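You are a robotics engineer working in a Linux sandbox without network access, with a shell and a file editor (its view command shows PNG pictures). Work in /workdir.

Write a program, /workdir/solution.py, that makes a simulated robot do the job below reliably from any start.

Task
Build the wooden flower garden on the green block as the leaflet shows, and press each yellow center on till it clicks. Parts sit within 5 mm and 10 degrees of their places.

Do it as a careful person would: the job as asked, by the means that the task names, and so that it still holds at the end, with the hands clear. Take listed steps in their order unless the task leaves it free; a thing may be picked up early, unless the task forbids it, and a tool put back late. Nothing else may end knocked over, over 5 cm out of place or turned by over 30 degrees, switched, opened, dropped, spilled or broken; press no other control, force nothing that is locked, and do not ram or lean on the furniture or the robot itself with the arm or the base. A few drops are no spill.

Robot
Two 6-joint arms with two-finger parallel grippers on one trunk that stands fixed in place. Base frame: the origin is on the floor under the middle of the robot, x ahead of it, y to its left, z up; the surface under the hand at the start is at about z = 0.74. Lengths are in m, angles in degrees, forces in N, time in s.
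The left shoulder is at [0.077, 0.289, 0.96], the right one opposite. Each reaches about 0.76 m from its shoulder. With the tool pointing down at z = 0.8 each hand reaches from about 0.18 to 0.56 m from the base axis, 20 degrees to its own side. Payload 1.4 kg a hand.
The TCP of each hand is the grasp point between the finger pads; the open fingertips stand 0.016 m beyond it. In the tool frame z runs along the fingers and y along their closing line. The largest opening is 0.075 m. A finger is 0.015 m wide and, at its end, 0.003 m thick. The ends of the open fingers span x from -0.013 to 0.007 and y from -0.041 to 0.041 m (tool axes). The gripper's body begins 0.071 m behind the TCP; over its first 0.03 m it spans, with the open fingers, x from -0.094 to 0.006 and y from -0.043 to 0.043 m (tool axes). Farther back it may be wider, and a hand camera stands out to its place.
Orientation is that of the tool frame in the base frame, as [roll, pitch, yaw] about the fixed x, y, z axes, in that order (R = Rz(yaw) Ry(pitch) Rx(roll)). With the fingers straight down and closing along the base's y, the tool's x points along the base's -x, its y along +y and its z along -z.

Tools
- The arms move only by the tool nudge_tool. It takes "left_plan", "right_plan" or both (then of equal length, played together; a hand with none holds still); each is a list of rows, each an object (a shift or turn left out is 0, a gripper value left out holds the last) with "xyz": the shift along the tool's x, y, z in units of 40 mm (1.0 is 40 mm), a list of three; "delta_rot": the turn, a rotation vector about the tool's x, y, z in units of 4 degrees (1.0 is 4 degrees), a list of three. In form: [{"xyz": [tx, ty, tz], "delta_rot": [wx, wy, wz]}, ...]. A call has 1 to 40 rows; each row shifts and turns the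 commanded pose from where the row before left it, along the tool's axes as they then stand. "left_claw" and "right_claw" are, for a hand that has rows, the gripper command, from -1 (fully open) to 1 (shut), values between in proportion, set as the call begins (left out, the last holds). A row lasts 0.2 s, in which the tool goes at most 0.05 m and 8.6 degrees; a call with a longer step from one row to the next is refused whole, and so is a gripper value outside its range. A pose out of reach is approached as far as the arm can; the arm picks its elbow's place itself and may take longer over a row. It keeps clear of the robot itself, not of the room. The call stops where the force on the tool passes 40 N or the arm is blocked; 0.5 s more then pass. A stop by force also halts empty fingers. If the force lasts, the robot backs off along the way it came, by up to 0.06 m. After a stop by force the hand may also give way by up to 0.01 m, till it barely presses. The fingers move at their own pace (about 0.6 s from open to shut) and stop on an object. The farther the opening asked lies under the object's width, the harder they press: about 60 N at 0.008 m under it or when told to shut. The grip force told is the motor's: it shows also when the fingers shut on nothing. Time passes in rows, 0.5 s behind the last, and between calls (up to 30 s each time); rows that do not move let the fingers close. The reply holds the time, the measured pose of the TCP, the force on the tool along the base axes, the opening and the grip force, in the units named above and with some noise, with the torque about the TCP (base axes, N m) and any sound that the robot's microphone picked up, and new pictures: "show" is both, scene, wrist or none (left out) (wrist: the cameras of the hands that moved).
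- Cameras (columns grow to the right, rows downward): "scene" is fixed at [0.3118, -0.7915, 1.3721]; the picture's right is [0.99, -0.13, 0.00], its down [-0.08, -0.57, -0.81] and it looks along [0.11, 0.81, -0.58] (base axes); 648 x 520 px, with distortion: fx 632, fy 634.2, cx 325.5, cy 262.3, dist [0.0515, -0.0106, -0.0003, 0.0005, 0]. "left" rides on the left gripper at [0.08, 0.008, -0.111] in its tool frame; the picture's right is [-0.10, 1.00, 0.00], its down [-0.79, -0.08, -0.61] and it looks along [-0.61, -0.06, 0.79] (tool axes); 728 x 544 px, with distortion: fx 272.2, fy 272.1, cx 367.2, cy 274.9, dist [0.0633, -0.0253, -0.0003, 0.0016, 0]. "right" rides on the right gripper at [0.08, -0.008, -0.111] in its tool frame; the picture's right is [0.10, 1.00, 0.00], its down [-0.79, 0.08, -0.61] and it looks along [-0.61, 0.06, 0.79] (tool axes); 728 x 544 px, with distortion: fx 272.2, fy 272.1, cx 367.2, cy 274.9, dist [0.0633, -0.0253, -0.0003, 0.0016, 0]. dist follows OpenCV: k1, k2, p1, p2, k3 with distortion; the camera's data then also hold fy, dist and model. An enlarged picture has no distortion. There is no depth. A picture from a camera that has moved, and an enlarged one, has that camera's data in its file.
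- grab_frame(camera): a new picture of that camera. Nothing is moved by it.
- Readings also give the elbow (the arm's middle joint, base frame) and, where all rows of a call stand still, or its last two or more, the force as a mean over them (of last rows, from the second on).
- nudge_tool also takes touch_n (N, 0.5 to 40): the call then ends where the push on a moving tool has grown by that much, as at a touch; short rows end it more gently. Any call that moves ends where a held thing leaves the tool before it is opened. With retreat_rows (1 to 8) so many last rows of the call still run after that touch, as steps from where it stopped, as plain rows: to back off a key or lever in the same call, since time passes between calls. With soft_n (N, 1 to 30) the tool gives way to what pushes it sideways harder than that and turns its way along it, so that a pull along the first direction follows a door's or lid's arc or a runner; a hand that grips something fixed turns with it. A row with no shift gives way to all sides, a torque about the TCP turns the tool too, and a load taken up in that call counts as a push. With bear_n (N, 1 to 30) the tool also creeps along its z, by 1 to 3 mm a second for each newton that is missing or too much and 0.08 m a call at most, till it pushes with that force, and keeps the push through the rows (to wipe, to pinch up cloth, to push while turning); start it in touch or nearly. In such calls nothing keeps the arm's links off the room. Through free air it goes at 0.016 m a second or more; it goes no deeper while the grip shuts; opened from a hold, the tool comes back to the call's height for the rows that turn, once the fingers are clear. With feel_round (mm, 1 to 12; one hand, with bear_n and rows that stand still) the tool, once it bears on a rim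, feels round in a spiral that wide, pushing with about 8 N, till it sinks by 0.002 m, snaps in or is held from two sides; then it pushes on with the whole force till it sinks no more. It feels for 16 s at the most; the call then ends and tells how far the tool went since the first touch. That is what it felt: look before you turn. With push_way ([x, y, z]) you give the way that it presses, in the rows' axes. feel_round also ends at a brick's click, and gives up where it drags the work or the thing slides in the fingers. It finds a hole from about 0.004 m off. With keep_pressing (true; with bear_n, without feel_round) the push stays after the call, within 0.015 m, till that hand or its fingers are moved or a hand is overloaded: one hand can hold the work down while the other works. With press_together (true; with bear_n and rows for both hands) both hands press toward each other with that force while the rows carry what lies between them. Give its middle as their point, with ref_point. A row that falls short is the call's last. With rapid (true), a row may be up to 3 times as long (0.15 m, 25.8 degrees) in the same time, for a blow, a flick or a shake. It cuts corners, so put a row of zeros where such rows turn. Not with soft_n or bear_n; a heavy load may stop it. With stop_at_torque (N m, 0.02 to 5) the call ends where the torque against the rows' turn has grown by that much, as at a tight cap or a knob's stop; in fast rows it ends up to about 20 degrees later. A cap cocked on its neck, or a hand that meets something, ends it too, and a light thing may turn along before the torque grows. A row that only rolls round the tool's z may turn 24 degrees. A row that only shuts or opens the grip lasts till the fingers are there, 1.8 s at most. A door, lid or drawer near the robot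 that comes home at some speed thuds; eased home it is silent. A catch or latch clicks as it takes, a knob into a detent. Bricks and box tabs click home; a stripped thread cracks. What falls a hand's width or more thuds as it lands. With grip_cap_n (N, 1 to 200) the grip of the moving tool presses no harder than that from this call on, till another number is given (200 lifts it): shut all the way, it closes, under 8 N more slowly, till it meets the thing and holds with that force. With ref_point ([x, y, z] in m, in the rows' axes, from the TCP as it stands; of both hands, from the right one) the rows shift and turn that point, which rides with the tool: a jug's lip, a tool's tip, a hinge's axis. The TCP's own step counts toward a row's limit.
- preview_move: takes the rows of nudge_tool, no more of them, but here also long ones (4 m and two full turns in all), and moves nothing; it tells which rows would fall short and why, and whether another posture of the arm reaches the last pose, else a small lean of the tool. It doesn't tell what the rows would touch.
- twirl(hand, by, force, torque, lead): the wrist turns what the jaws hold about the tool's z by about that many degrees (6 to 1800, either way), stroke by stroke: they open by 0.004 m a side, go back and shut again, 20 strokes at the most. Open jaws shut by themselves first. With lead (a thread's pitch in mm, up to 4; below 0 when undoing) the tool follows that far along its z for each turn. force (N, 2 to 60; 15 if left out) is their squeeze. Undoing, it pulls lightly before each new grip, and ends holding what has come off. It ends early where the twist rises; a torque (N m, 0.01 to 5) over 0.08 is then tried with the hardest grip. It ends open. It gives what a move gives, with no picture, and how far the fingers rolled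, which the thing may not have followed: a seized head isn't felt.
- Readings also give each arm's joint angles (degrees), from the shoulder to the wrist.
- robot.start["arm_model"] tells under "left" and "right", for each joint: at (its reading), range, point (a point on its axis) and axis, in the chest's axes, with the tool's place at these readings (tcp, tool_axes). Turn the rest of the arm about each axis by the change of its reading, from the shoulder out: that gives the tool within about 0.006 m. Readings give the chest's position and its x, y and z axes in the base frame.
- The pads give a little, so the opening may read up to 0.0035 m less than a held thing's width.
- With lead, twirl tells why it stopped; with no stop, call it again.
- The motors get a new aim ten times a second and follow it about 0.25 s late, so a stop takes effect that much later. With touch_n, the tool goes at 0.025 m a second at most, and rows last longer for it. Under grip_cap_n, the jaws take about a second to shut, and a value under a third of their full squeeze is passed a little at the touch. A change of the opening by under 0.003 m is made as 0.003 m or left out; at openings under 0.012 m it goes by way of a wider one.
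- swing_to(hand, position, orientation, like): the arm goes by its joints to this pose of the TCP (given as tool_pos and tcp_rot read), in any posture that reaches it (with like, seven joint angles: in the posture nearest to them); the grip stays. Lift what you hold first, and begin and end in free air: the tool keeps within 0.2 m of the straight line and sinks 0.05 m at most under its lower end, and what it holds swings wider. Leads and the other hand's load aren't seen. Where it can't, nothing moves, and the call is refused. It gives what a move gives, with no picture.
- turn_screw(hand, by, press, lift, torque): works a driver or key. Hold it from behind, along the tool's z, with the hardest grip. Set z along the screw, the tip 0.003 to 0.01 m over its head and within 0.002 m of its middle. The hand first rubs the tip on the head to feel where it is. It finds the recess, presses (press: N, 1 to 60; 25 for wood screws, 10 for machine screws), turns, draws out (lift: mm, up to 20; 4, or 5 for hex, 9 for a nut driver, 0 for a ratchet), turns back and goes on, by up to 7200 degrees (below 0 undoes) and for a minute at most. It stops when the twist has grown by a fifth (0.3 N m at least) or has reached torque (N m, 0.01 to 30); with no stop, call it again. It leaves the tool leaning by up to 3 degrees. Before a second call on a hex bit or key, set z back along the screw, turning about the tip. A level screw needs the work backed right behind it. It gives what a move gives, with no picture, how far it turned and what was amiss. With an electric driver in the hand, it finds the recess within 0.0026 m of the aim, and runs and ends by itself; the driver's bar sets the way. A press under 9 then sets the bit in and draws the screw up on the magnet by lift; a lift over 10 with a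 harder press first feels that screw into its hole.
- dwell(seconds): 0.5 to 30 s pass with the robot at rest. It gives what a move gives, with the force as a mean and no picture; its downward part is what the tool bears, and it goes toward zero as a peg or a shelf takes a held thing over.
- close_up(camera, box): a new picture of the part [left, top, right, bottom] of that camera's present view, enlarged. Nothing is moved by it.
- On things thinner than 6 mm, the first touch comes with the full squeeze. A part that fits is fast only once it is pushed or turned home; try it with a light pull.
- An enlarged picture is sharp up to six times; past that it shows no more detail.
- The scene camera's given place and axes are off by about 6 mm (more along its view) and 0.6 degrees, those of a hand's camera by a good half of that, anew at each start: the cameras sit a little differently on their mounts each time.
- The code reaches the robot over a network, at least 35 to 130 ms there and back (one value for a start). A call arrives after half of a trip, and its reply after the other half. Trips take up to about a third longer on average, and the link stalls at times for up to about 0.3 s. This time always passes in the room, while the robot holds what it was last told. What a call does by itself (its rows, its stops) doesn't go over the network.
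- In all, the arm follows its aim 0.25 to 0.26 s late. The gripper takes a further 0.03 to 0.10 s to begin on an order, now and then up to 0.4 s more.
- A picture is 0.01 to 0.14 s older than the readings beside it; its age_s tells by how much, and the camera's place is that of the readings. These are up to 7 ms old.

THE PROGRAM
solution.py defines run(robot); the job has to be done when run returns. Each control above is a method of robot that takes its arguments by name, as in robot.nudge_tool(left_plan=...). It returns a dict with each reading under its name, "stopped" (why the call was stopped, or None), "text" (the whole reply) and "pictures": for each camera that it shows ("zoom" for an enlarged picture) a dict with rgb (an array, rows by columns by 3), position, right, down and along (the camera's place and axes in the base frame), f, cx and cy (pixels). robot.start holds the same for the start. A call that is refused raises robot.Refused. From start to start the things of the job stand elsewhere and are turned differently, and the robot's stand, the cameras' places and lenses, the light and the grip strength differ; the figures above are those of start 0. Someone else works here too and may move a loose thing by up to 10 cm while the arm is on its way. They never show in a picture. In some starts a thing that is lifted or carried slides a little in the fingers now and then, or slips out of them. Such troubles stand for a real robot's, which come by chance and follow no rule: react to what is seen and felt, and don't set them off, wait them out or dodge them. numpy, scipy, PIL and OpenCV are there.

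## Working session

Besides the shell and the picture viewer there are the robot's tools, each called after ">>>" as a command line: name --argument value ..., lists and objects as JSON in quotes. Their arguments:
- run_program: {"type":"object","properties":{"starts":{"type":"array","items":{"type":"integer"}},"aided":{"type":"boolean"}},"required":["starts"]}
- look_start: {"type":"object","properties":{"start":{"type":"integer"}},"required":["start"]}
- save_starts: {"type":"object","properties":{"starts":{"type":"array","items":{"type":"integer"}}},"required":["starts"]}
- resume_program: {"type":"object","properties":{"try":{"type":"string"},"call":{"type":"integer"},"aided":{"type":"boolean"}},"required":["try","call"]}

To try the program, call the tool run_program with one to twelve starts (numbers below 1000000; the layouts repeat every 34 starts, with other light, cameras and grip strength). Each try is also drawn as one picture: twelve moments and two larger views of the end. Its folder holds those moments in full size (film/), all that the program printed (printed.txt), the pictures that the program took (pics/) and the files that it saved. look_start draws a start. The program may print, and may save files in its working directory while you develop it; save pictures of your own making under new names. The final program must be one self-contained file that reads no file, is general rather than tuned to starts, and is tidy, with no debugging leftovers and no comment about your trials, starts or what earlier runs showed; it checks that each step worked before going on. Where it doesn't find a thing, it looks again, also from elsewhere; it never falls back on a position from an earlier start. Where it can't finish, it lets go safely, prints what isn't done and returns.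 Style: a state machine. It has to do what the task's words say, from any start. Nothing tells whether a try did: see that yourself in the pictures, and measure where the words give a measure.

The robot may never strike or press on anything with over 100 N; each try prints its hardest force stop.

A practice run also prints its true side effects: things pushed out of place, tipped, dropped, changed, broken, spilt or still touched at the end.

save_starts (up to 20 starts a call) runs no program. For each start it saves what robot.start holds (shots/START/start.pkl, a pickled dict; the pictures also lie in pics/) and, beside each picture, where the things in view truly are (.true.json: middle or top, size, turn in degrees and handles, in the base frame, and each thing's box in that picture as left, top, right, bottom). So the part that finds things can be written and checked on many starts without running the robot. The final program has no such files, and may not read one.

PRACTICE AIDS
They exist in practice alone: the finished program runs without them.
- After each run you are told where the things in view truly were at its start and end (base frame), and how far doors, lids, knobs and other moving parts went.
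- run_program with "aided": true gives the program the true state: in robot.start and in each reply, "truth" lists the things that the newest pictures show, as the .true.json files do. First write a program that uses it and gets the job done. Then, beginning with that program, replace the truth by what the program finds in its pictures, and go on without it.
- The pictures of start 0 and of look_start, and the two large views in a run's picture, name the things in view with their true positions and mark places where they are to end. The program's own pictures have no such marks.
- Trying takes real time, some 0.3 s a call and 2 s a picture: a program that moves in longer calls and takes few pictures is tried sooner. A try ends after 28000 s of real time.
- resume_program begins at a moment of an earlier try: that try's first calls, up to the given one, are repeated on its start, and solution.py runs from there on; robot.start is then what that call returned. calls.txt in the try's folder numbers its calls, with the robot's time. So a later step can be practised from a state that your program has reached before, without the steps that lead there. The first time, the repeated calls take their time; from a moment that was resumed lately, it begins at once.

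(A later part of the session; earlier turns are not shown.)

View /workdir/dev/t1.png

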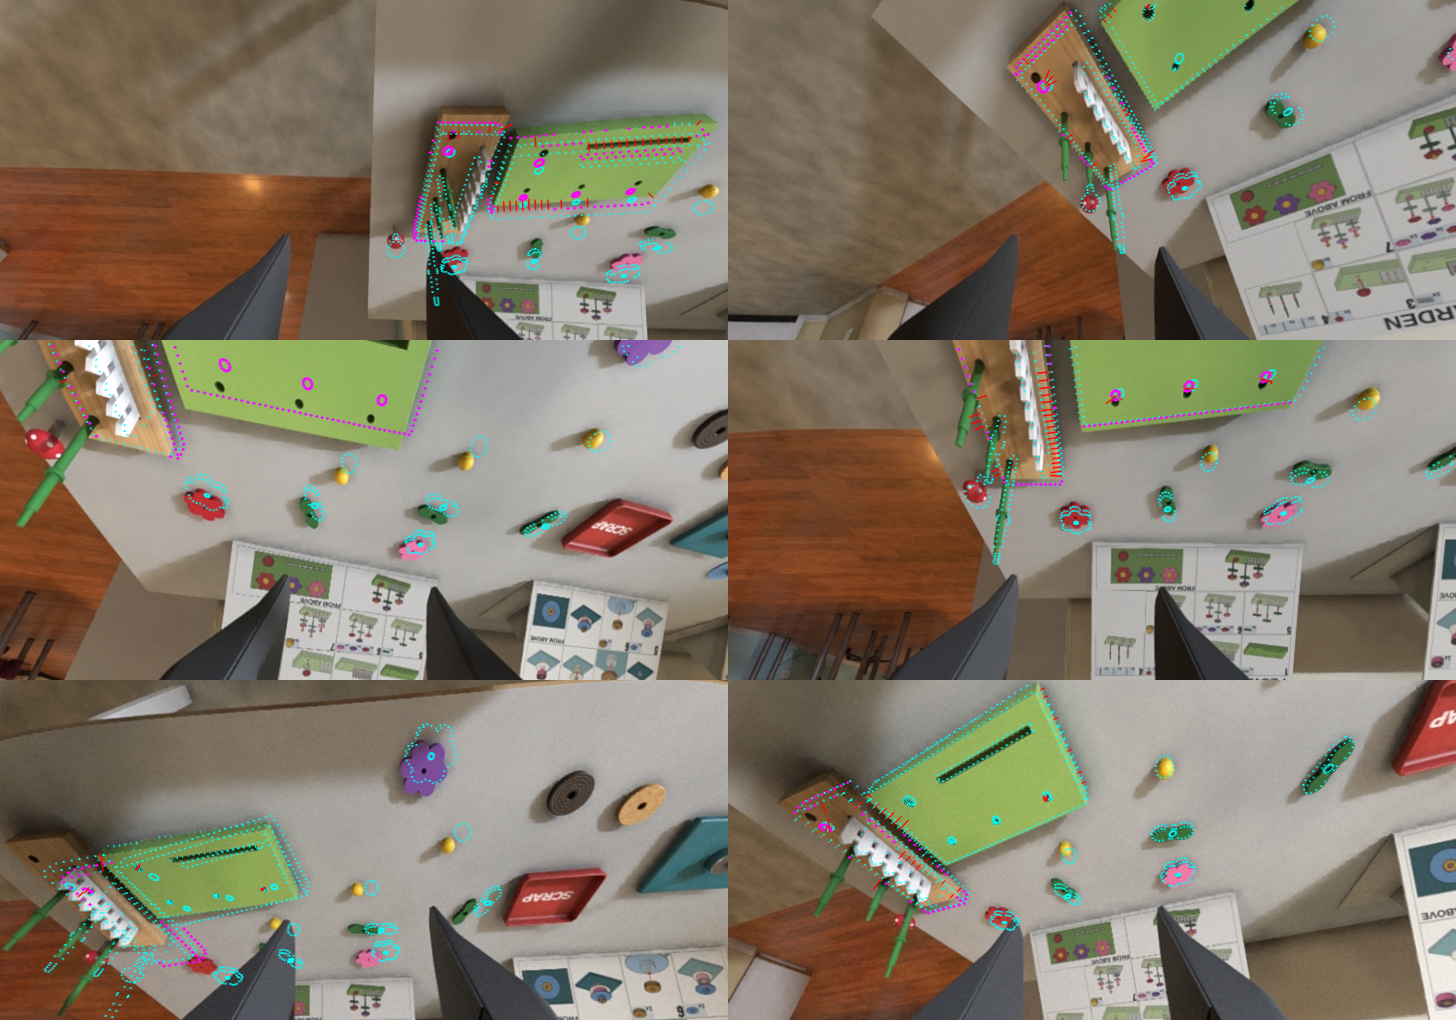

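```bash
cd /workdir && wc -l src/*.py dev/*.py && cat src/a_geometry.py src/b_shapes.py
```

```text
  161 src/a_geometry.py
  136 src/b_shapes.py
  218 src/c_vision.py
   59 src/d_belief.py
  124 src/e_arm.py
   90 src/f_things.py
  169 src/g_sight.py
  106 src/h_plan.py
   38 dev/cal7.py
   21 dev/det0.py
   29 dev/det1.py
   26 dev/devlib.py
   23 dev/e1.py
   28 dev/e2.py
   49 dev/e3.py
   32 dev/e4.py
   18 dev/e5.py
   14 dev/e6.py
   32 dev/exp_base.py
   28 dev/fit7.py
   32 dev/kin.py
   32 dev/lay.py
   22 dev/mont.py
   33 dev/shapefit.py
   23 dev/t.py
   14 dev/tile.py
   38 dev/vis0.py
   23 dev/xlib.py
 1618 total
"""Builds the wooden flower garden on the green block, as its leaflet shows.

A state machine takes the parts in the leaflet's order.  Every part is found,
gripped, lined up and checked by fitting its known outline to the pictures of
the hand cameras.  The green block doubles as the target that calibrates the
arms.  Lengths are in m and angles in radians; 4 x 4 matrices are poses.
"""
import functools
import itertools

import cv2
import numpy as np
from scipy.ndimage import gaussian_filter1d
from scipy.spatial import ConvexHull
from scipy.spatial.transform import Rotation

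MM = 0.001
DEG = np.pi / 180
TABLE = 0.74
UP = np.array([0.0, 0.0, 1.0])
inv = np.linalg.inv
norm = np.linalg.norm


# --------------------------------------------------------------------------
# Poses and the arms' kinematics
# --------------------------------------------------------------------------

def rot_x(a):
    c, s = np.cos(a), np.sin(a)
    return np.array([[1, 0, 0], [0, c, -s], [0, s, c]])


def rot_y(a):
    c, s = np.cos(a), np.sin(a)
    return np.array([[c, 0, s], [0, 1, 0], [-s, 0, c]])


def rot_z(a):
    c, s = np.cos(a), np.sin(a)
    return np.array([[c, -s, 0], [s, c, 0], [0, 0, 1]])


def pose(place=(0, 0, 0), turn=None):
    T = np.eye(4)
    T[:3, 3] = place
    if turn is not None:
        T[:3, :3] = turn
    return T


def twist_pose(x):
    """The pose of a shift x[:3] and a rotation vector x[3:]."""
    return pose(x[:3], cv2.Rodrigues(np.array(x[3:6], float))[0])


def pose_twist(T):
    return np.r_[T[:3, 3], Rotation.from_matrix(T[:3, :3]).as_rotvec()]


def apply(T, points):
    return np.asarray(points, float) @ T[:3, :3].T + T[:3, 3]


def shifted(T, shift):
    return pose(T[:3, 3] + shift, T[:3, :3])


def yaw_of(T):
    return np.arctan2(T[1, 0], T[0, 0])


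def tilt_of(T):
    return np.arccos(np.clip(T[2, 2], -1, 1))


def wrap(a, period=2 * np.pi):
    return (a + period / 2) % period - period / 2


def unit(v):
    return v / (norm(v, axis=-1, keepdims=True) + 1e-12)


def spread(shift, turn):
    """Covariance of a pose from its sigmas in mm and degrees, along its own axes."""
    return np.diag(np.r_[np.ones(3) * shift * MM, np.ones(3) * turn * DEG] ** 2)


def at_mm(x=0, y=0, z=0, yaw=0):
    return pose(np.array([x, y, z]) * MM, rot_z(yaw))


def carry(T):
    """The matrix that takes a frame's twist over to a second frame, at T within it."""
    R, p = T[:3, :3], T[:3, 3]
    A = np.zeros((6, 6))
    A[:3, :3] = A[3:, 3:] = R.T
    A[:3, 3:] = R.T @ np.cross(np.eye(3), p).T
    return A


def between(A, B, share):
    """The pose that share of the straight way from A to B."""
    return A @ twist_pose(pose_twist(inv(A) @ B) * share)


def tool_turn(heading, lean):
    """Fingers down with the camera facing the heading, then leaned that way."""
    return rot_z(heading) @ rot_y(-lean) @ np.diag([-1.0, 1.0, -1.0])


HEEL, UPPER_ARM, FOREARM, ELBOW_BEND = 0.02, 0.264, 0.25224, 13.76 * DEG
WRIST, HAND, HAND_OFFSET = 0.0739, 0.1664, 0.044
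JOINT_LOW = np.array([-75, -30, 26, -88, 15, -118]) * DEG
JOINT_HIGH = np.array([85, 112, 156, 88, 165, 118]) * DEG


def leeway(q):
    """How far the joint that is nearest to an end of its useful range is from it."""
    return -1.0 if q is None else min((q - JOINT_LOW).min(), (JOINT_HIGH - q).min())


def shoulder(side):
    """Side is 1 for the right arm and -1 for the left."""
    return np.array([0.06, -0.3 * side, 0.96])


def arm_chain(q, side):
    """Places of shoulder, elbow, wrist and hand root, and the tool's pose."""
    swing = rot_z(side * q[0])
    angles = np.cumsum(q[1:4]) - [0, ELBOW_BEND, 0]
    lengths = np.array([UPPER_ARM, FOREARM, WRIST])
    out = np.cumsum(np.r_[HEEL, lengths * np.sin(angles)])
    high = np.cumsum(np.r_[0, lengths * np.cos(angles)])
    joints = shoulder(side) + np.outer(out, swing[:, 0]) + np.outer(high, UP)
    R = swing @ rot_y(angles[2]) @ rot_x(side * (q[4] - np.pi / 2)) @ rot_z(side * q[5])
    return joints, pose(joints[3] + R @ [HAND_OFFSET, 0, HAND], R)


def forward(q, side):
    return arm_chain(q, side)[1]


def inverse(T, side):
    """Joint angles for a tool pose with the elbow up, or None out of reach."""
    R = T[:3, :3]
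    root = T[:3, 3] - R @ [HAND_OFFSET, 0, HAND] - shoulder(side)
    swing = np.arctan2(root[1], root[0])
    M = rot_z(-swing) @ R
    pitch = np.arctan2(M[0, 2], M[2, 2]) % (2 * np.pi)
    out = np.hypot(root[0], root[1]) - HEEL - WRIST * np.sin(pitch)
    high = root[2] - WRIST * np.cos(pitch)
    k = (out ** 2 + high ** 2 - UPPER_ARM ** 2 - FOREARM ** 2) / (2 * UPPER_ARM * FOREARM)
    if abs(k) > 1:
        return None
    bend = np.arccos(k)
    lift = np.arctan2(out, high) - np.arctan2(FOREARM * np.sin(bend), UPPER_ARM + FOREARM * np.cos(bend))
    return np.array([side * swing, lift, bend + ELBOW_BEND, pitch - lift - bend - ELBOW_BEND,
                     np.pi / 2 - side * np.arcsin(M[1, 2]), side * np.arctan2(M[1, 0], M[1, 1])])


# --------------------------------------------------------------------------
# Shapes of the parts and of the hand, as unions of convex lumps (given in mm)
# --------------------------------------------------------------------------

class Shape:
    """Lumps with a colour each.  A shape with rims has a flat upper face with holes in it."""

    def __init__(self, colours, lumps, rims=()):
        pieces = [np.asarray(piece, float) * MM for piece in (*lumps, *rims)]
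        self.points = np.vstack(pieces)
        numbers = np.split(np.arange(len(self.points)), np.cumsum([len(piece) for piece in pieces])[:-1])
        self.lumps, self.rims = numbers[:len(lumps)], numbers[len(lumps):]
        self.tops = [lump[self.points[lump, 2] == self.points[lump, 2].max()] for lump in self.lumps if rims]
        self.colours = [colours] * len(lumps) if isinstance(colours, str) else colours
        self.hulls = [ConvexHull(piece) for piece in pieces[:len(lumps)]]
        faces = [np.unique(hull.equations.round(6), axis=0) for hull in self.hulls]
        self.faces, self.firsts = np.vstack(faces), np.cumsum([0] + [len(f) for f in faces[:-1]])
        self.corners = self.points[::1 + len(self.points) // 150]
        self.middle = (self.points.min(0) + self.points.max(0)) / 2
        self.radius = norm(self.points - self.middle, axis=1).max()

    def cloud(self):
        """Points spread over the surface."""
        triangles = np.vstack([hull.points[hull.simplices] for hull in self.hulls])
        shares = np.array([(i, j, 40 - i - j) for i in range(41) for j in range(41 - i)]) / 40
        points = np.vstack([self.points, (shares @ triangles).reshape(-1, 3)])
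        cell = 9 * MM if self.radius > 0.1 else 5 * MM
        return points[np.unique(np.floor(points / cell), axis=0, return_index=True)[1]]

    @functools.lru_cache(maxsize=None)
    def core(self, colour):
        """Points a little way inside the lumps of a colour, towards their tops."""
        lumps = [self.points[lump] for lump, own in zip(self.lumps, self.colours) if own == colour]
        dice = np.random.default_rng(0)
        return np.vstack([dice.dirichlet(np.full(len(lump), 2.5 / len(lump)), 120 // len(lumps)) @ lump * 0.85
                          + lump.mean(0) * 0.15 for lump in lumps])

    def gap(self, points):
        """About how far the nearest of the points is from the shape; negative inside."""
        points = points[norm(points - self.middle, axis=1) < self.radius + 0.04]
        if not len(points):
            return 0.04
        return np.maximum.reduceat(self.faces[:, :3] @ points.T + self.faces[:, 3:], self.firsts).min()

    def hides(self, eye, points, margin):
        """Which points an eye cannot see for this shape, grown by a margin."""
        rays = points - eye
        hidden = norm(np.cross(unit(rays), self.middle - eye), axis=1) < self.radius + margin
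        if hidden.any():
            rate = self.faces[:, :3] @ rays[hidden].T + 1e-12
            reach = (margin - self.faces[:, 3] - self.faces[:, :3] @ eye)[:, None] / rate
            enter = np.maximum.reduceat(np.where(rate < 0, reach, 0), self.firsts)
            leave = np.minimum.reduceat(np.where(rate > 0, reach, 1), self.firsts)
            hidden[hidden] = ((enter > 0) & (enter < np.minimum(leave, 1))).any(0)
        return hidden


def turned(profile, at=(0, 0), sides=32):
    """A solid of revolution from (radius, height) pairs."""
    a = np.arange(sides) * 2 * np.pi / sides
    return np.vstack([np.c_[at[0] + r * np.cos(a), at[1] + r * np.sin(a), np.full(sides, z)] for r, z in profile])


def dome(radius, base, rise):
    return [(radius * np.cos(a), base + rise * np.sin(a)) for a in np.linspace(0, 85 * DEG, 7)]


def prism(corners, low, high):
    return np.array([(x, y, z) for z in (low, high) for x, y in corners], float)


def box(xs, ys, zs):
    return np.array(list(itertools.product(xs, ys, zs)), float)


def stem_shape(height):
    return Shape('green', [turned([(2.5, height - 18), (2.5, height - 1.1), (1.4, height)], sides=20),
                           turned([(3.2, 0), (4, 0.8), (4, height - 18.8), (3.2, height - 18)], sides=20),
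                           turned([(7, height - 64), (7, height - 60)], sides=24)])


def blossom_shape(colour):
    petals = [turned([(9.5, 0), (9.5, 9)], (18 * np.cos(a), 18 * np.sin(a)), 24) for a in np.arange(6) * 60 * DEG]
    return Shape(colour, petals + [turned([(18.5, 0), (18.5, 9)], sides=12)], [turned([(2.85, 9)], sides=16)])


def leaf_shape():
    edge = [(29.9, 0), (27.4, 4.1), (22.9, 7.9), (17, 9.9), (10.9, 8.9), (6, 7.35)]
    lobes = [prism([(side * x, flank * y) for x, y in edge for flank in (1, -1)], 0.1, 8.9) for side in (1, -1)]
    waist = prism([(i * x, j * y) for x, y in ((6, 7.35), (0, 7.9)) for i in (1, -1) for j in (1, -1)], 0.1, 8.9)
    return Shape('green', lobes + [waist], [turned([(4.56, 8.9)], sides=16)])


def fence_shape():
    picket = ((-6, 24), (6, 24), (6, 52), (0, 60), (-6, 52))
    pickets = [[(18 * k + x, y, z) for y in (-3, 3) for x, z in picket] for k in range(-3, 4)]
    return Shape('white', pickets + [box((-60, 60), (-3, 3), zs) for zs in ((0, 24), (39, 46))])


# Cuts across a finger: z, x from and to, and its inner and outer face.
FINGER_CUTS = ((16, -4.7, 5.8, 0.2, 2.9), (14.7, -5.9, 6.8, 0.3, 3.1), (-12.5, -32.9, 7.5, 1.5, 6.2),
               (-28, -45.3, 7.4, 2.2, 12.8), (-53.8, -90.4, 7.4, 3.4, 24.9), (-62, -90.4, 7.4, 3.8, 24.9))


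@functools.lru_cache(maxsize=None)
def finger_shape(opening, whole):
    """The fingers at an opening in mm, alone or with the whole hand and its camera."""
    def lump(cuts, side):
        return [(x, side * (opening / 2 + y), z) for z, *sizes in cuts for x in sizes[:2] for y in sizes[2:]]

    pieces = (FINGER_CUTS[:3], FINGER_CUTS[2:4], FINGER_CUTS[3:])
    lumps = [lump(cuts, side) for side in (1, -1) for cuts in pieces]
    if whole:
        wide = max(opening / 2 + 25, 43)
        lumps += [box((-94, 8), (-wide, wide), (-72, -56)), box((-94, 6), (-43, 43), (-101, -72)),
                  box((-100, -12), (-32, 32), (-260, -101)), box((-12, 90), (-14, 14), (-140, -124)),
                  box((66, 108), (-24, 24), (-140, -100))]
    return Shape('dark', lumps)


STEM_HOLES = {'short': (-75, 28), 'long': (0, 28), 'middling': (75, 28)}
STEM_HEIGHTS = {'short': 103, 'long': 168, 'middling': 133}
TOADSTOOL_HOLE, FENCE_SLOT = (76, -31), (-35, -35)
HOLDER_PLACES = {'fence': (0, -22), 'long stem': (-75, 22), 'short stem': (-25, 22), 'middling stem': (25, 22)}

LAWN = Shape('lawn', [box((-115, 115), (-55, 55), (-26, 0))],
             [turned([(4.25, 0)], hole, 16) for hole in STEM_HOLES.values()]
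             + [turned([(5.2, 0)], TOADSTOOL_HOLE, 16), box((-60.6, 60.6), (-3.36, 3.36), (0,)) + [*FENCE_SLOT, 0]])
HOLDER = Shape('wood', [box((-100, 100), (-40, 40), (-24, 0))], [turned([(5.4, 0)], (75, 22), 16)])
CENTER = Shape('yellow', [turned([(9.2, 0), (9.5, 0.3)] + dome(9.5, 8.5, 8.7), sides=24)])
TOADSTOOL = Shape(['white', 'red'], [turned([(4, 0), (4.9, 1), (4.9, 34)], sides=20),
                                     turned([(15, 34.2)] + dome(16, 36, 16.5), sides=24)])
TRUNK = Shape('dark', [box((-200, 135), (-450, 450), (600, 870))]
              + [box((0, 135), (y - 70, y + 70), (870, 990)) for y in (-300, 300)])
```

```bash
cd /workdir && cat src/c_vision.py src/d_belief.py src/e_arm.py
```

```text
# --------------------------------------------------------------------------
# Pictures, and fitting outlines to them
# --------------------------------------------------------------------------

# Hue (degrees) from, to; saturation from, to; and how gradually the saturation counts.
COLOURS = {
    'purple': (-115, -45, 0.26, 1.1, 0.1),
    'pink': (-46, -3, 0.22, 0.64, 0.1),
    'red': (-13, 12, 0.58, 1.1, 0.14),
    'wood': (19, 41, 0.39, 0.72, 0.3),
    'yellow': (33, 64, 0.46, 1.1, 0.15),
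    'lawn': (55, 94, 0.30, 1.1, 0.1),
    'green': (91, 160, 0.22, 1.1, 0.1),
}


def ramp(x, at, width):
    return np.clip(0.5 + (x - at) / width, 0, 1)


def likeness(rgb, colour):
    """From 0 to 1, how well each pixel (floats of 0 to 255) has the named colour."""
    hue, sat, value = cv2.split(cv2.cvtColor(np.float32(rgb) / 255, cv2.COLOR_RGB2HSV))
    if colour == 'white':
        return (1 - ramp(sat, 0.35, 0.25)) * ramp(value, 0.2, 0.08)
    if colour in ('dark', 'hole'):
        return 1 - ramp(value, value.min(axis=1, keepdims=True) * 0.5 + value.max(axis=1, keepdims=True) * 0.5, 0.05)
    first, last, pale, vivid, soft = COLOURS[colour]
    if colour == 'green':  # deep shade turns it olive
        first = first - 34 * (1 - ramp(value, 0.27, 0.16))
    off = np.abs(wrap(hue - (first + last) / 2, 360))
    return ((1 - ramp(off, (last - first) / 2, 6)) * ramp(sat, pale, soft) * (1 - ramp(sat, vivid, 0.1))
            * ramp(value * sat, 0.022, 0.016))


class Picture:
    def __init__(self, data):
        self.rgb = np.float32(data['rgb'])
        self.height, self.width = self.rgb.shape[:2]
        self.f = data['f']
        self.K = np.array([[self.f, 0, data['cx']], [0, data.get('fy', self.f), data['cy']], [0, 0, 1.0]])
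        self.dist = np.array(data.get('dist', np.zeros(5)), float)
        u, _, v = np.linalg.svd(np.array([data['right'], data['down'], data['along']], float).T)
        self.told = pose(data['position'], u @ v)
        self.masks = {}

    def project(self, points):
        """Pixels of points that are given in the camera's frame."""
        depth = np.maximum(points[..., 2], 1e-3)
        x, y = points[..., 0] / depth, points[..., 1] / depth
        r = np.minimum(x * x + y * y, 3.2)
        k1, k2, p1, p2, k3 = self.dist
        gain = 1 + r * (k1 + r * (k2 + r * k3))
        return np.stack([self.K[0, 0] * (x * gain + 2 * p1 * x * y + p2 * (r + 2 * x * x)) + self.K[0, 2],
                         self.K[1, 1] * (y * gain + p1 * (r + 2 * y * y) + 2 * p2 * x * y) + self.K[1, 2]], -1)

    def rays(self, pixels):
        flat = cv2.undistortPointsIter(np.asarray(pixels, float).reshape(-1, 1, 2), self.K, self.dist,
                                       None, None, (3, 25, 1e-6))[:, 0]
        return unit(np.c_[flat, np.ones(len(flat))])

    def shows(self, pixels, border=3):
        return ((pixels > border).all(-1) & (pixels[..., 0] < self.width - 1 - border)
                & (pixels[..., 1] < self.height - 1 - border))

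    def mask(self, colour):
        if colour not in self.masks:
            self.masks[colour] = likeness(cv2.GaussianBlur(self.rgb, (0, 0), 0.7), colour) > 0.5
        return self.masks[colour]

    def edges(self, pixels, normals, reach, colour, crease):
        """Offsets along the normals at which the colour ends, or just changes at a crease; else nan."""
        step, depth = 0.5, int(min(7 + self.f / 150, 18))
        end = np.ceil(reach.max() + depth * step + 1)
        ticks = np.arange(-end, end + 0.1, step)
        grid = np.float32(pixels[:, None] + normals[:, None] * ticks[None, :, None])
        along = np.float32(normals[:, None, ::-1] * [1, -1])
        cuts = sum(cv2.remap(self.rgb, grid + along * k, None, cv2.INTER_LINEAR, borderMode=cv2.BORDER_REPLICATE)
                   for k in (-1, 0, 1)) / 3
        like = likeness(cuts, colour)
        inside = np.max([np.roll(like, k, 1) for k in range(3, depth + 1)], 0)
        outside = np.mean([np.roll(like, -k, 1) for k in range(4, 8)], 0)
        if colour == 'green':  # the lawn behind a green part is much the lighter
            light = cuts.sum(2) + 10
            outside *= 1 - ramp(np.roll(light, -5, 1) / np.roll(light, 5, 1), 1.35, 0.3)
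        change = inside - outside * np.where(crease, 0.2, 0.5 if colour == 'white' else 1)[:, None]
        slope = norm(gaussian_filter1d(cuts, 1.6, axis=1, order=1), axis=2)
        peak = (slope >= np.roll(slope, 1, 1)) & (slope > np.roll(slope, -1, 1))
        valid = peak & (change > 0.3) & (slope > 1.0) & (np.abs(ticks) <= reach[:, None]) & self.shows(grid, 2)
        score = valid * change * slope * np.exp(-(ticks / reach[:, None]) ** 2)
        rows, best = np.arange(len(pixels)), np.clip(score.argmax(1), 1, len(ticks) - 2)
        before, at, after = (slope[rows, best + k] for k in (-1, 0, 1))
        offset = ticks[best] + step * 0.5 * (before - after) / (before - 2 * at + after - 1e-6)
        strongest = (slope * (np.abs(ticks - ticks[best, None]) < depth * step * 0.7)).max(1)
        return np.where((score[rows, best] > 0) & (at > 0.6 * strongest), offset, np.nan)


def cone(points):
    """Outline of a convex lump from the origin: corner numbers and outward plane normals."""
    rays = unit(points)
    axis = unit(rays.mean(0))
    across = unit(np.cross(axis, [0.3, 0.9, 0.1]))
    flat = np.c_[rays @ across, rays @ np.cross(axis, across)] / np.maximum(rays @ axis, 0.02)[:, None]
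    order = cv2.convexHull(np.float32(flat * 1000), returnPoints=False).ravel()
    normals = unit(np.cross(rays[order], rays[np.roll(order, -1)]))
    return order, normals * -np.sign((normals @ axis).sum())


def covered(points, hulls, margin):
    """Which points (camera frame) lie in line with one of the cones, or within an angle of it."""
    rays, hidden = unit(points), np.zeros(len(points), bool)
    for normals in hulls:
        hidden |= (rays @ normals.T).max(1) < margin
    return hidden


class Outline:
    """Points on the outline of a shape at pose T in a picture's camera frame, where no screen hides it."""

    def __init__(self, picture, shape, T, screens=()):
        corners = apply(T, shape.points)
        rays = unit(corners)
        groups = [(shape.lumps, shape.colours, False)]
        if T[:3, 2] @ unit(corners.mean(0)) < -0.2:
            groups += [(shape.tops, shape.colours, True), (shape.rims, ['hole'] * len(shape.rims), False)]
        loops, bodies = [], []
        for pieces, colours, crease in groups:
            hulls = [cone(corners[piece]) for piece in pieces]
            bodies = bodies or [normals for _, normals in hulls]
            for k, (order, normals) in enumerate(hulls):
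                others = [other for j, (_, other) in enumerate(hulls) if j != k]
                loops.append((pieces[k][order], normals, colours[k], others, crease))
        found = []
        for first, normals, colour, others, crease in loops:
            ends = corners[first], corners[np.roll(first, -1)]
            run = np.r_[0, np.cumsum(norm(rays[first] - rays[np.roll(first, -1)], axis=1))]
            count = int(np.clip(run[-1] * picture.f / 4, 14, 500))
            at = (np.arange(count) + 0.5) * run[-1] / count
            edge = np.searchsorted(run, at) - 1
            way = (ends[1] - ends[0])[edge]
            points = ends[0][edge] + way * ((at - run[edge]) / np.diff(run)[edge])[:, None]
            keep = ~covered(points, others, 1.0 / picture.f) & (points[:, 2] > 0.015)
            if crease:
                keep &= covered(points, bodies, -1.0 / picture.f)
            found.append((points[keep], way[keep], normals[edge][keep], np.full(keep.sum(), colour, object),
                          np.full(keep.sum(), crease)))
        points, way, normals, colours, creases = (np.concatenate(column) for column in zip(*found))
        pixels = picture.project(points)
        keep = picture.shows(pixels)
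        for screen, place in screens:
            back = inv(place)
            keep[keep] = ~screen.hides(back[:3, 3], apply(back, points[keep]), 0.7 * MM + 0.3 / picture.f)
        points, way, normals = points[keep], way[keep], normals[keep]
        self.pixels, self.colours, self.creases = pixels[keep], colours[keep], creases[keep]
        across = unit(picture.project(points + 1e-4 * unit(way)) - self.pixels)[:, ::-1] * [1, -1]
        outward = picture.project(points + 1e-4 * normals) - self.pixels
        self.normals = across * np.sign((outward * across).sum(1))[:, None]
        self.picture, self.points, self.T = picture, apply(inv(T), points), T

    def slopes(self):
        """How fast each point moves along its normal with each part of the shape's twist."""
        moved = [self.picture.project(apply(self.T @ twist_pose(step), self.points)) for step in np.eye(6) * 1e-5]
        return ((np.array(moved) - self.pixels) * self.normals).sum(2).T / 1e-5

    def measure(self, reach):
        offsets = np.full(len(self.points), np.nan)
        for colour in set(self.colours):
            own = self.colours == colour
            offsets[own] = self.picture.edges(self.pixels[own], self.normals[own], reach[own], colour,
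                                              self.creases[own])
        return offsets


class Fit:
    """The pose T of a shape in the camera's frame that best explains a picture.

    It weighs in a guess and its covariance, and searches no wider than the covariance
    `scope`.  Afterwards `support` is the share of the outline found where it should be.
    """

    def __init__(self, picture, shape, guess, cov, screens=(), start=None, scope=None):
        self.T = guess if start is None else start
        self.cov, self.support, self.count, self.expected = cov, 0.0, 0, 0
        self.guess, self.trust, self.grain = guess, inv(cov), 0.2 + picture.f / 4000
        for loose in (2.2, 1.3, 0.7, 0.35, 0.15, 0.05, 0.0, 0.0):
            self.outline = Outline(picture, shape, self.T, screens)
            self.expected = len(self.outline.points)
            if self.expected < 6:
                self.support, self.count = 0.0, 0
                return
            slopes = self.outline.slopes()
            doubts = [np.einsum('ij,jk,ik->i', slopes, limit, slopes) for limit in (cov, scope) if limit is not None]
            doubt = np.minimum(np.sqrt(np.min(doubts, 0)), 30) * loose
            self.offsets = self.outline.measure(doubt + 1.5 + 4 * self.grain)
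            self.improve(slopes, doubt)

    def improve(self, slopes, doubt):
        """Robust least squares for the pose and for a slight swelling of the outline."""
        rim = self.outline.colours == 'hole'
        rows = np.c_[slopes, np.where(rim, 0, 0.5 * self.grain)]
        grains = np.where(rim, 2.0, 1.0) * self.grain
        widths = np.maximum(grains * 1.5, doubt * 0.25)
        seen = np.isfinite(self.offsets)
        offsets = np.where(seen, self.offsets, 0)
        prior = np.eye(7)
        prior[:6, :6] = self.trust
        pull = prior @ np.r_[pose_twist(inv(self.T) @ self.guess), 0]
        step = np.zeros(7)
        for slack in (4, 2, 1.3, 1, 1):
            miss = (offsets - rows @ step) / (widths * slack)
            weight = seen / (2 + len(seen) / 60) / np.maximum(grains, widths / 2) ** 2 / (1 + miss ** 2) ** 1.5
            knowledge = rows.T @ (rows * weight[:, None]) + prior
            step = np.linalg.solve(knowledge, rows.T @ (weight * offsets) + pull)
        good = seen & (np.abs(offsets - rows @ step) < 3 * grains)
        self.T = self.T @ twist_pose(step)
        self.cov = inv(knowledge)[:6, :6]
        self.count, self.support = int(good.sum()), good.sum() / max((good | ~self.outline.creases).sum(), 1)

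# --------------------------------------------------------------------------
# What the program believes: one Kalman filter over arms, cameras and things
# --------------------------------------------------------------------------

class Belief:
    def __init__(self):
        self.frames, self.cov = [], np.zeros((0, 0))

    def admit(self, frame, size):
        self.frames.append(frame)
        self.cov = np.pad(self.cov, (0, size))
        return slice(len(self.cov) - size, len(self.cov))

    def relation(self, camera, body):
        """The body's pose in the camera's frame, its covariance, and the gain of a sight of it."""
        T = inv(camera.world()) @ body.world()
        levers = body.levers() - carry(T) @ camera.levers()
        cov = levers @ self.cov @ levers.T + spread(0.1, 0.08)
        return T, cov, self.cov @ levers.T @ inv(cov)

    def learn(self, camera, body, fit, for_good=True):
        """Take in a fit; if not for good, it moves the estimates but makes them no surer."""
        T, cov, gain = self.relation(camera, body)
        step = gain @ pose_twist(inv(T) @ fit.T)
        for frame in self.frames:
            frame.correct(step[frame.slot])
        if for_good:
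            self.cov -= gain @ (cov - fit.cov) @ gain.T
            self.cov = (self.cov + self.cov.T) / 2


class Frame:
    """An uncertain pose within a parent frame, or within the base frame."""

    def __init__(self, belief, size=6):
        self.belief, self.slot = belief, belief.admit(self, size)
        self.parent, self.local = None, np.eye(4)

    def put(self, parent, local, cov):
        """Forget what was known and start again from this pose."""
        self.parent, self.local = parent, local
        self.belief.cov[self.slot, :] = self.belief.cov[:, self.slot] = 0
        self.doubt(cov)

    def doubt(self, cov):
        self.belief.cov[self.slot, self.slot] += cov

    def world(self):
        return self.parent.world() @ self.local if self.parent else self.local

    def levers(self):
        """How this frame's twist depends on all that the filter estimates."""
        levers = carry(self.local) @ self.parent.levers() if self.parent else np.zeros((6, len(self.belief.cov)))
        levers[:, self.slot] += np.eye(6)
        return levers

    def correct(self, step):
        self.local = self.local @ twist_pose(step)

# --------------------------------------------------------------------------
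# An arm: moving it in spite of soft joints, and knowing where it truly is
# --------------------------------------------------------------------------

FULL_OPENING = 0.075
FRICTION_LAG = np.array([[-0.2, -0.85, -0.45, -0.45, -0.33, -0.35], [0.13, 0.6, 0.6, 0.25, 0.27, 0.28]]) * DEG
BACKLASH = np.array([0.115, 0.04, 0.01, 0.02, 0.05, 0.045]) * DEG
SAG = np.array([0, 0.045, 0, 0.45, 0.7, 0]) * DEG
WANDER = np.array([0.07, 0.05, 0.05, 0.1, 0.1, 0.12]) * DEG


def weight_torques(q, side):
    """Roughly what the arm's own weight puts on each joint, in N m."""
    joints, T = arm_chain(q, side)
    masses = np.vstack([joints, apply(T, [-0.04, 0, -0.1])])
    levers = [np.cross(masses[k + 1:] - joints[k], -UP).T @ [12.3, 6.2, 7.0, 6.9][k:] for k in range(4)]
    across = rot_z(side * q[0])[:, 1]
    axes = [across] * 3 + [side * np.cross(across, unit(joints[3] - joints[2]))]
    return np.r_[0, np.einsum('ij,ij->i', levers, axes), 0]


class Arm(Frame):
    """The tool's frame.

    The filter estimates what the readings miss: per joint an offset, a sag under
    weight and an error that wanders with the posture, and the shoulder's true pose.
    """

    def __init__(self, robot, belief, name):
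        super().__init__(belief, 24)
        self.robot, self.name, self.side = robot, name, 1 if name == 'right' else -1
        self.errors = np.r_[np.zeros(6), SAG, np.zeros(12)]
        self.doubt(np.diag(np.r_[np.full(6, 1.5 * DEG), np.array([0, 0.04, 0.04, 0.25, 0.4, 0]) * DEG, WANDER,
                                 np.full(3, 4 * MM), np.full(3, 0.6 * DEG)] ** 2))
        self.lag, self.loose, self.q = FRICTION_LAG.copy(), np.zeros(6), None
        self.read(robot.start)
        self.aim = self.told

    def true_pose(self, q, errors=None):
        offset, sag, wander, mount = (self.errors if errors is None else errors).reshape(4, 6)
        T = forward(q + self.loose + offset + wander + sag * weight_torques(q, self.side), self.side)
        return shifted(twist_pose(mount) @ shifted(T, -shoulder(self.side)), shoulder(self.side))

    def posture(self, T):
        """The readings at which the tool is truly at T, or None out of reach."""
        told = T
        for _ in range(3):
            q = inverse(told, self.side)
            if q is None:
                return None
            told = told @ inv(self.true_pose(q)) @ T
        return inverse(told, self.side)

    def world(self):
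        return self.true_pose(self.q)

    def levers(self):
        levers, back = np.zeros((6, len(self.belief.cov))), inv(self.world())
        levers[:, self.slot] = np.transpose([pose_twist(back @ self.true_pose(self.q, self.errors + step)) / 1e-5
                                             for step in np.eye(24) * 1e-5])
        return levers

    def correct(self, step):
        self.errors = self.errors + step

    def arrive(self, q):
        """Account for a change of the joint readings."""
        if self.q is not None:
            self.loose = np.clip(self.loose - (q - self.q), -BACKLASH, BACKLASH)
            travel = np.abs(q - self.q)
            kept = np.exp(-travel.max() / (25 * DEG)) * (1 - 0.25 * np.minimum(travel / (0.3 * DEG), 1))
            own = np.arange(12, 18) + self.slot.start
            self.errors[12:18] *= kept
            self.belief.cov[own, :] *= kept[:, None]
            self.belief.cov[:, own] *= kept
            self.belief.cov[own, own] += (1 - kept ** 2) * WANDER ** 2
        self.q = q

    def read(self, reply):
        name = self.name
        turn = Rotation.from_euler('xyz', reply[name + '_tcp_rot'], degrees=True).as_matrix()
        self.told = pose(reply[name + '_tool_pos'], turn)
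        q = inverse(self.told, self.side)
        self.arrive(np.delete(reply[name + '_joint angles'], 2) * DEG if q is None else q)
        self.opening, self.squeeze = reply[name + '_opening'], reply[name + '_finger_force']
        self.force, self.reply = np.array(reply[name + '_ft_force']), reply

    def send(self, aims, still=0, **options):
        """Take the commanded pose through the aims, one row each.  False if that was cut short."""
        aims = list(aims) + [aims[-1] if len(aims) else self.aim] * still
        for first in range(0, len(aims), 40):
            rows = []
            for aim in aims[first:first + 40]:
                step = pose_twist(inv(self.aim) @ aim)
                rows.append({'xyz': (step[:3] / 0.04).tolist(), 'delta_rot': (step[3:] / (4 * DEG)).tolist()})
                self.aim = aim
            self.read(self.robot.nudge_tool(**{self.name + '_plan': rows}, **options))
            if self.reply['stopped'] or 'out of reach' in self.reply['text']:
                self.aim = self.told
                return False
        return True

    def follow(self, path, stride=0.04, **options):
        """Go through joint postures.  Each command leads by what friction makes its joint lag."""
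        here, command = self.q, inverse(self.aim, self.side)
        command, aims = here if command is None else command, [self.aim]
        for goal in path:
            self.arrive(here)
            travel, forth = np.abs(goal - here), (goal > here).astype(int)
            lead = np.where(travel > 0.04 * DEG, self.lag[forth, range(6)], command - here)
            for target, length in ((here + lead, 0.04), (goal + lead, stride)):
                ends = [forward(command + (target - command) * share, self.side) for share in np.linspace(0, 1, 5)]
                steps = np.array([pose_twist(inv(a) @ b) for a, b in zip(ends, ends[1:])])
                rows = 4 * max(norm(steps[:, :3], axis=1).max(), norm(steps[:, 3:], axis=1).max() / 3.3) / length
                shares = np.linspace(0, 1, int(rows) + 2)[1:] if rows > 0.002 else []
                aims += [forward(command + (target - command) * share, self.side) for share in shares]
                command = target
            start, here = here, goal
        done = self.send(aims[1:], **{'still': 1, **options})
        if done:
            slid = (travel > 0.3 * DEG) & ((self.q - start) * (goal - start) > 0)
            self.lag[forth, range(6)] += 0.7 * slid * np.clip(goal - self.q, -0.5 * DEG, 0.5 * DEG)
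        return done
```

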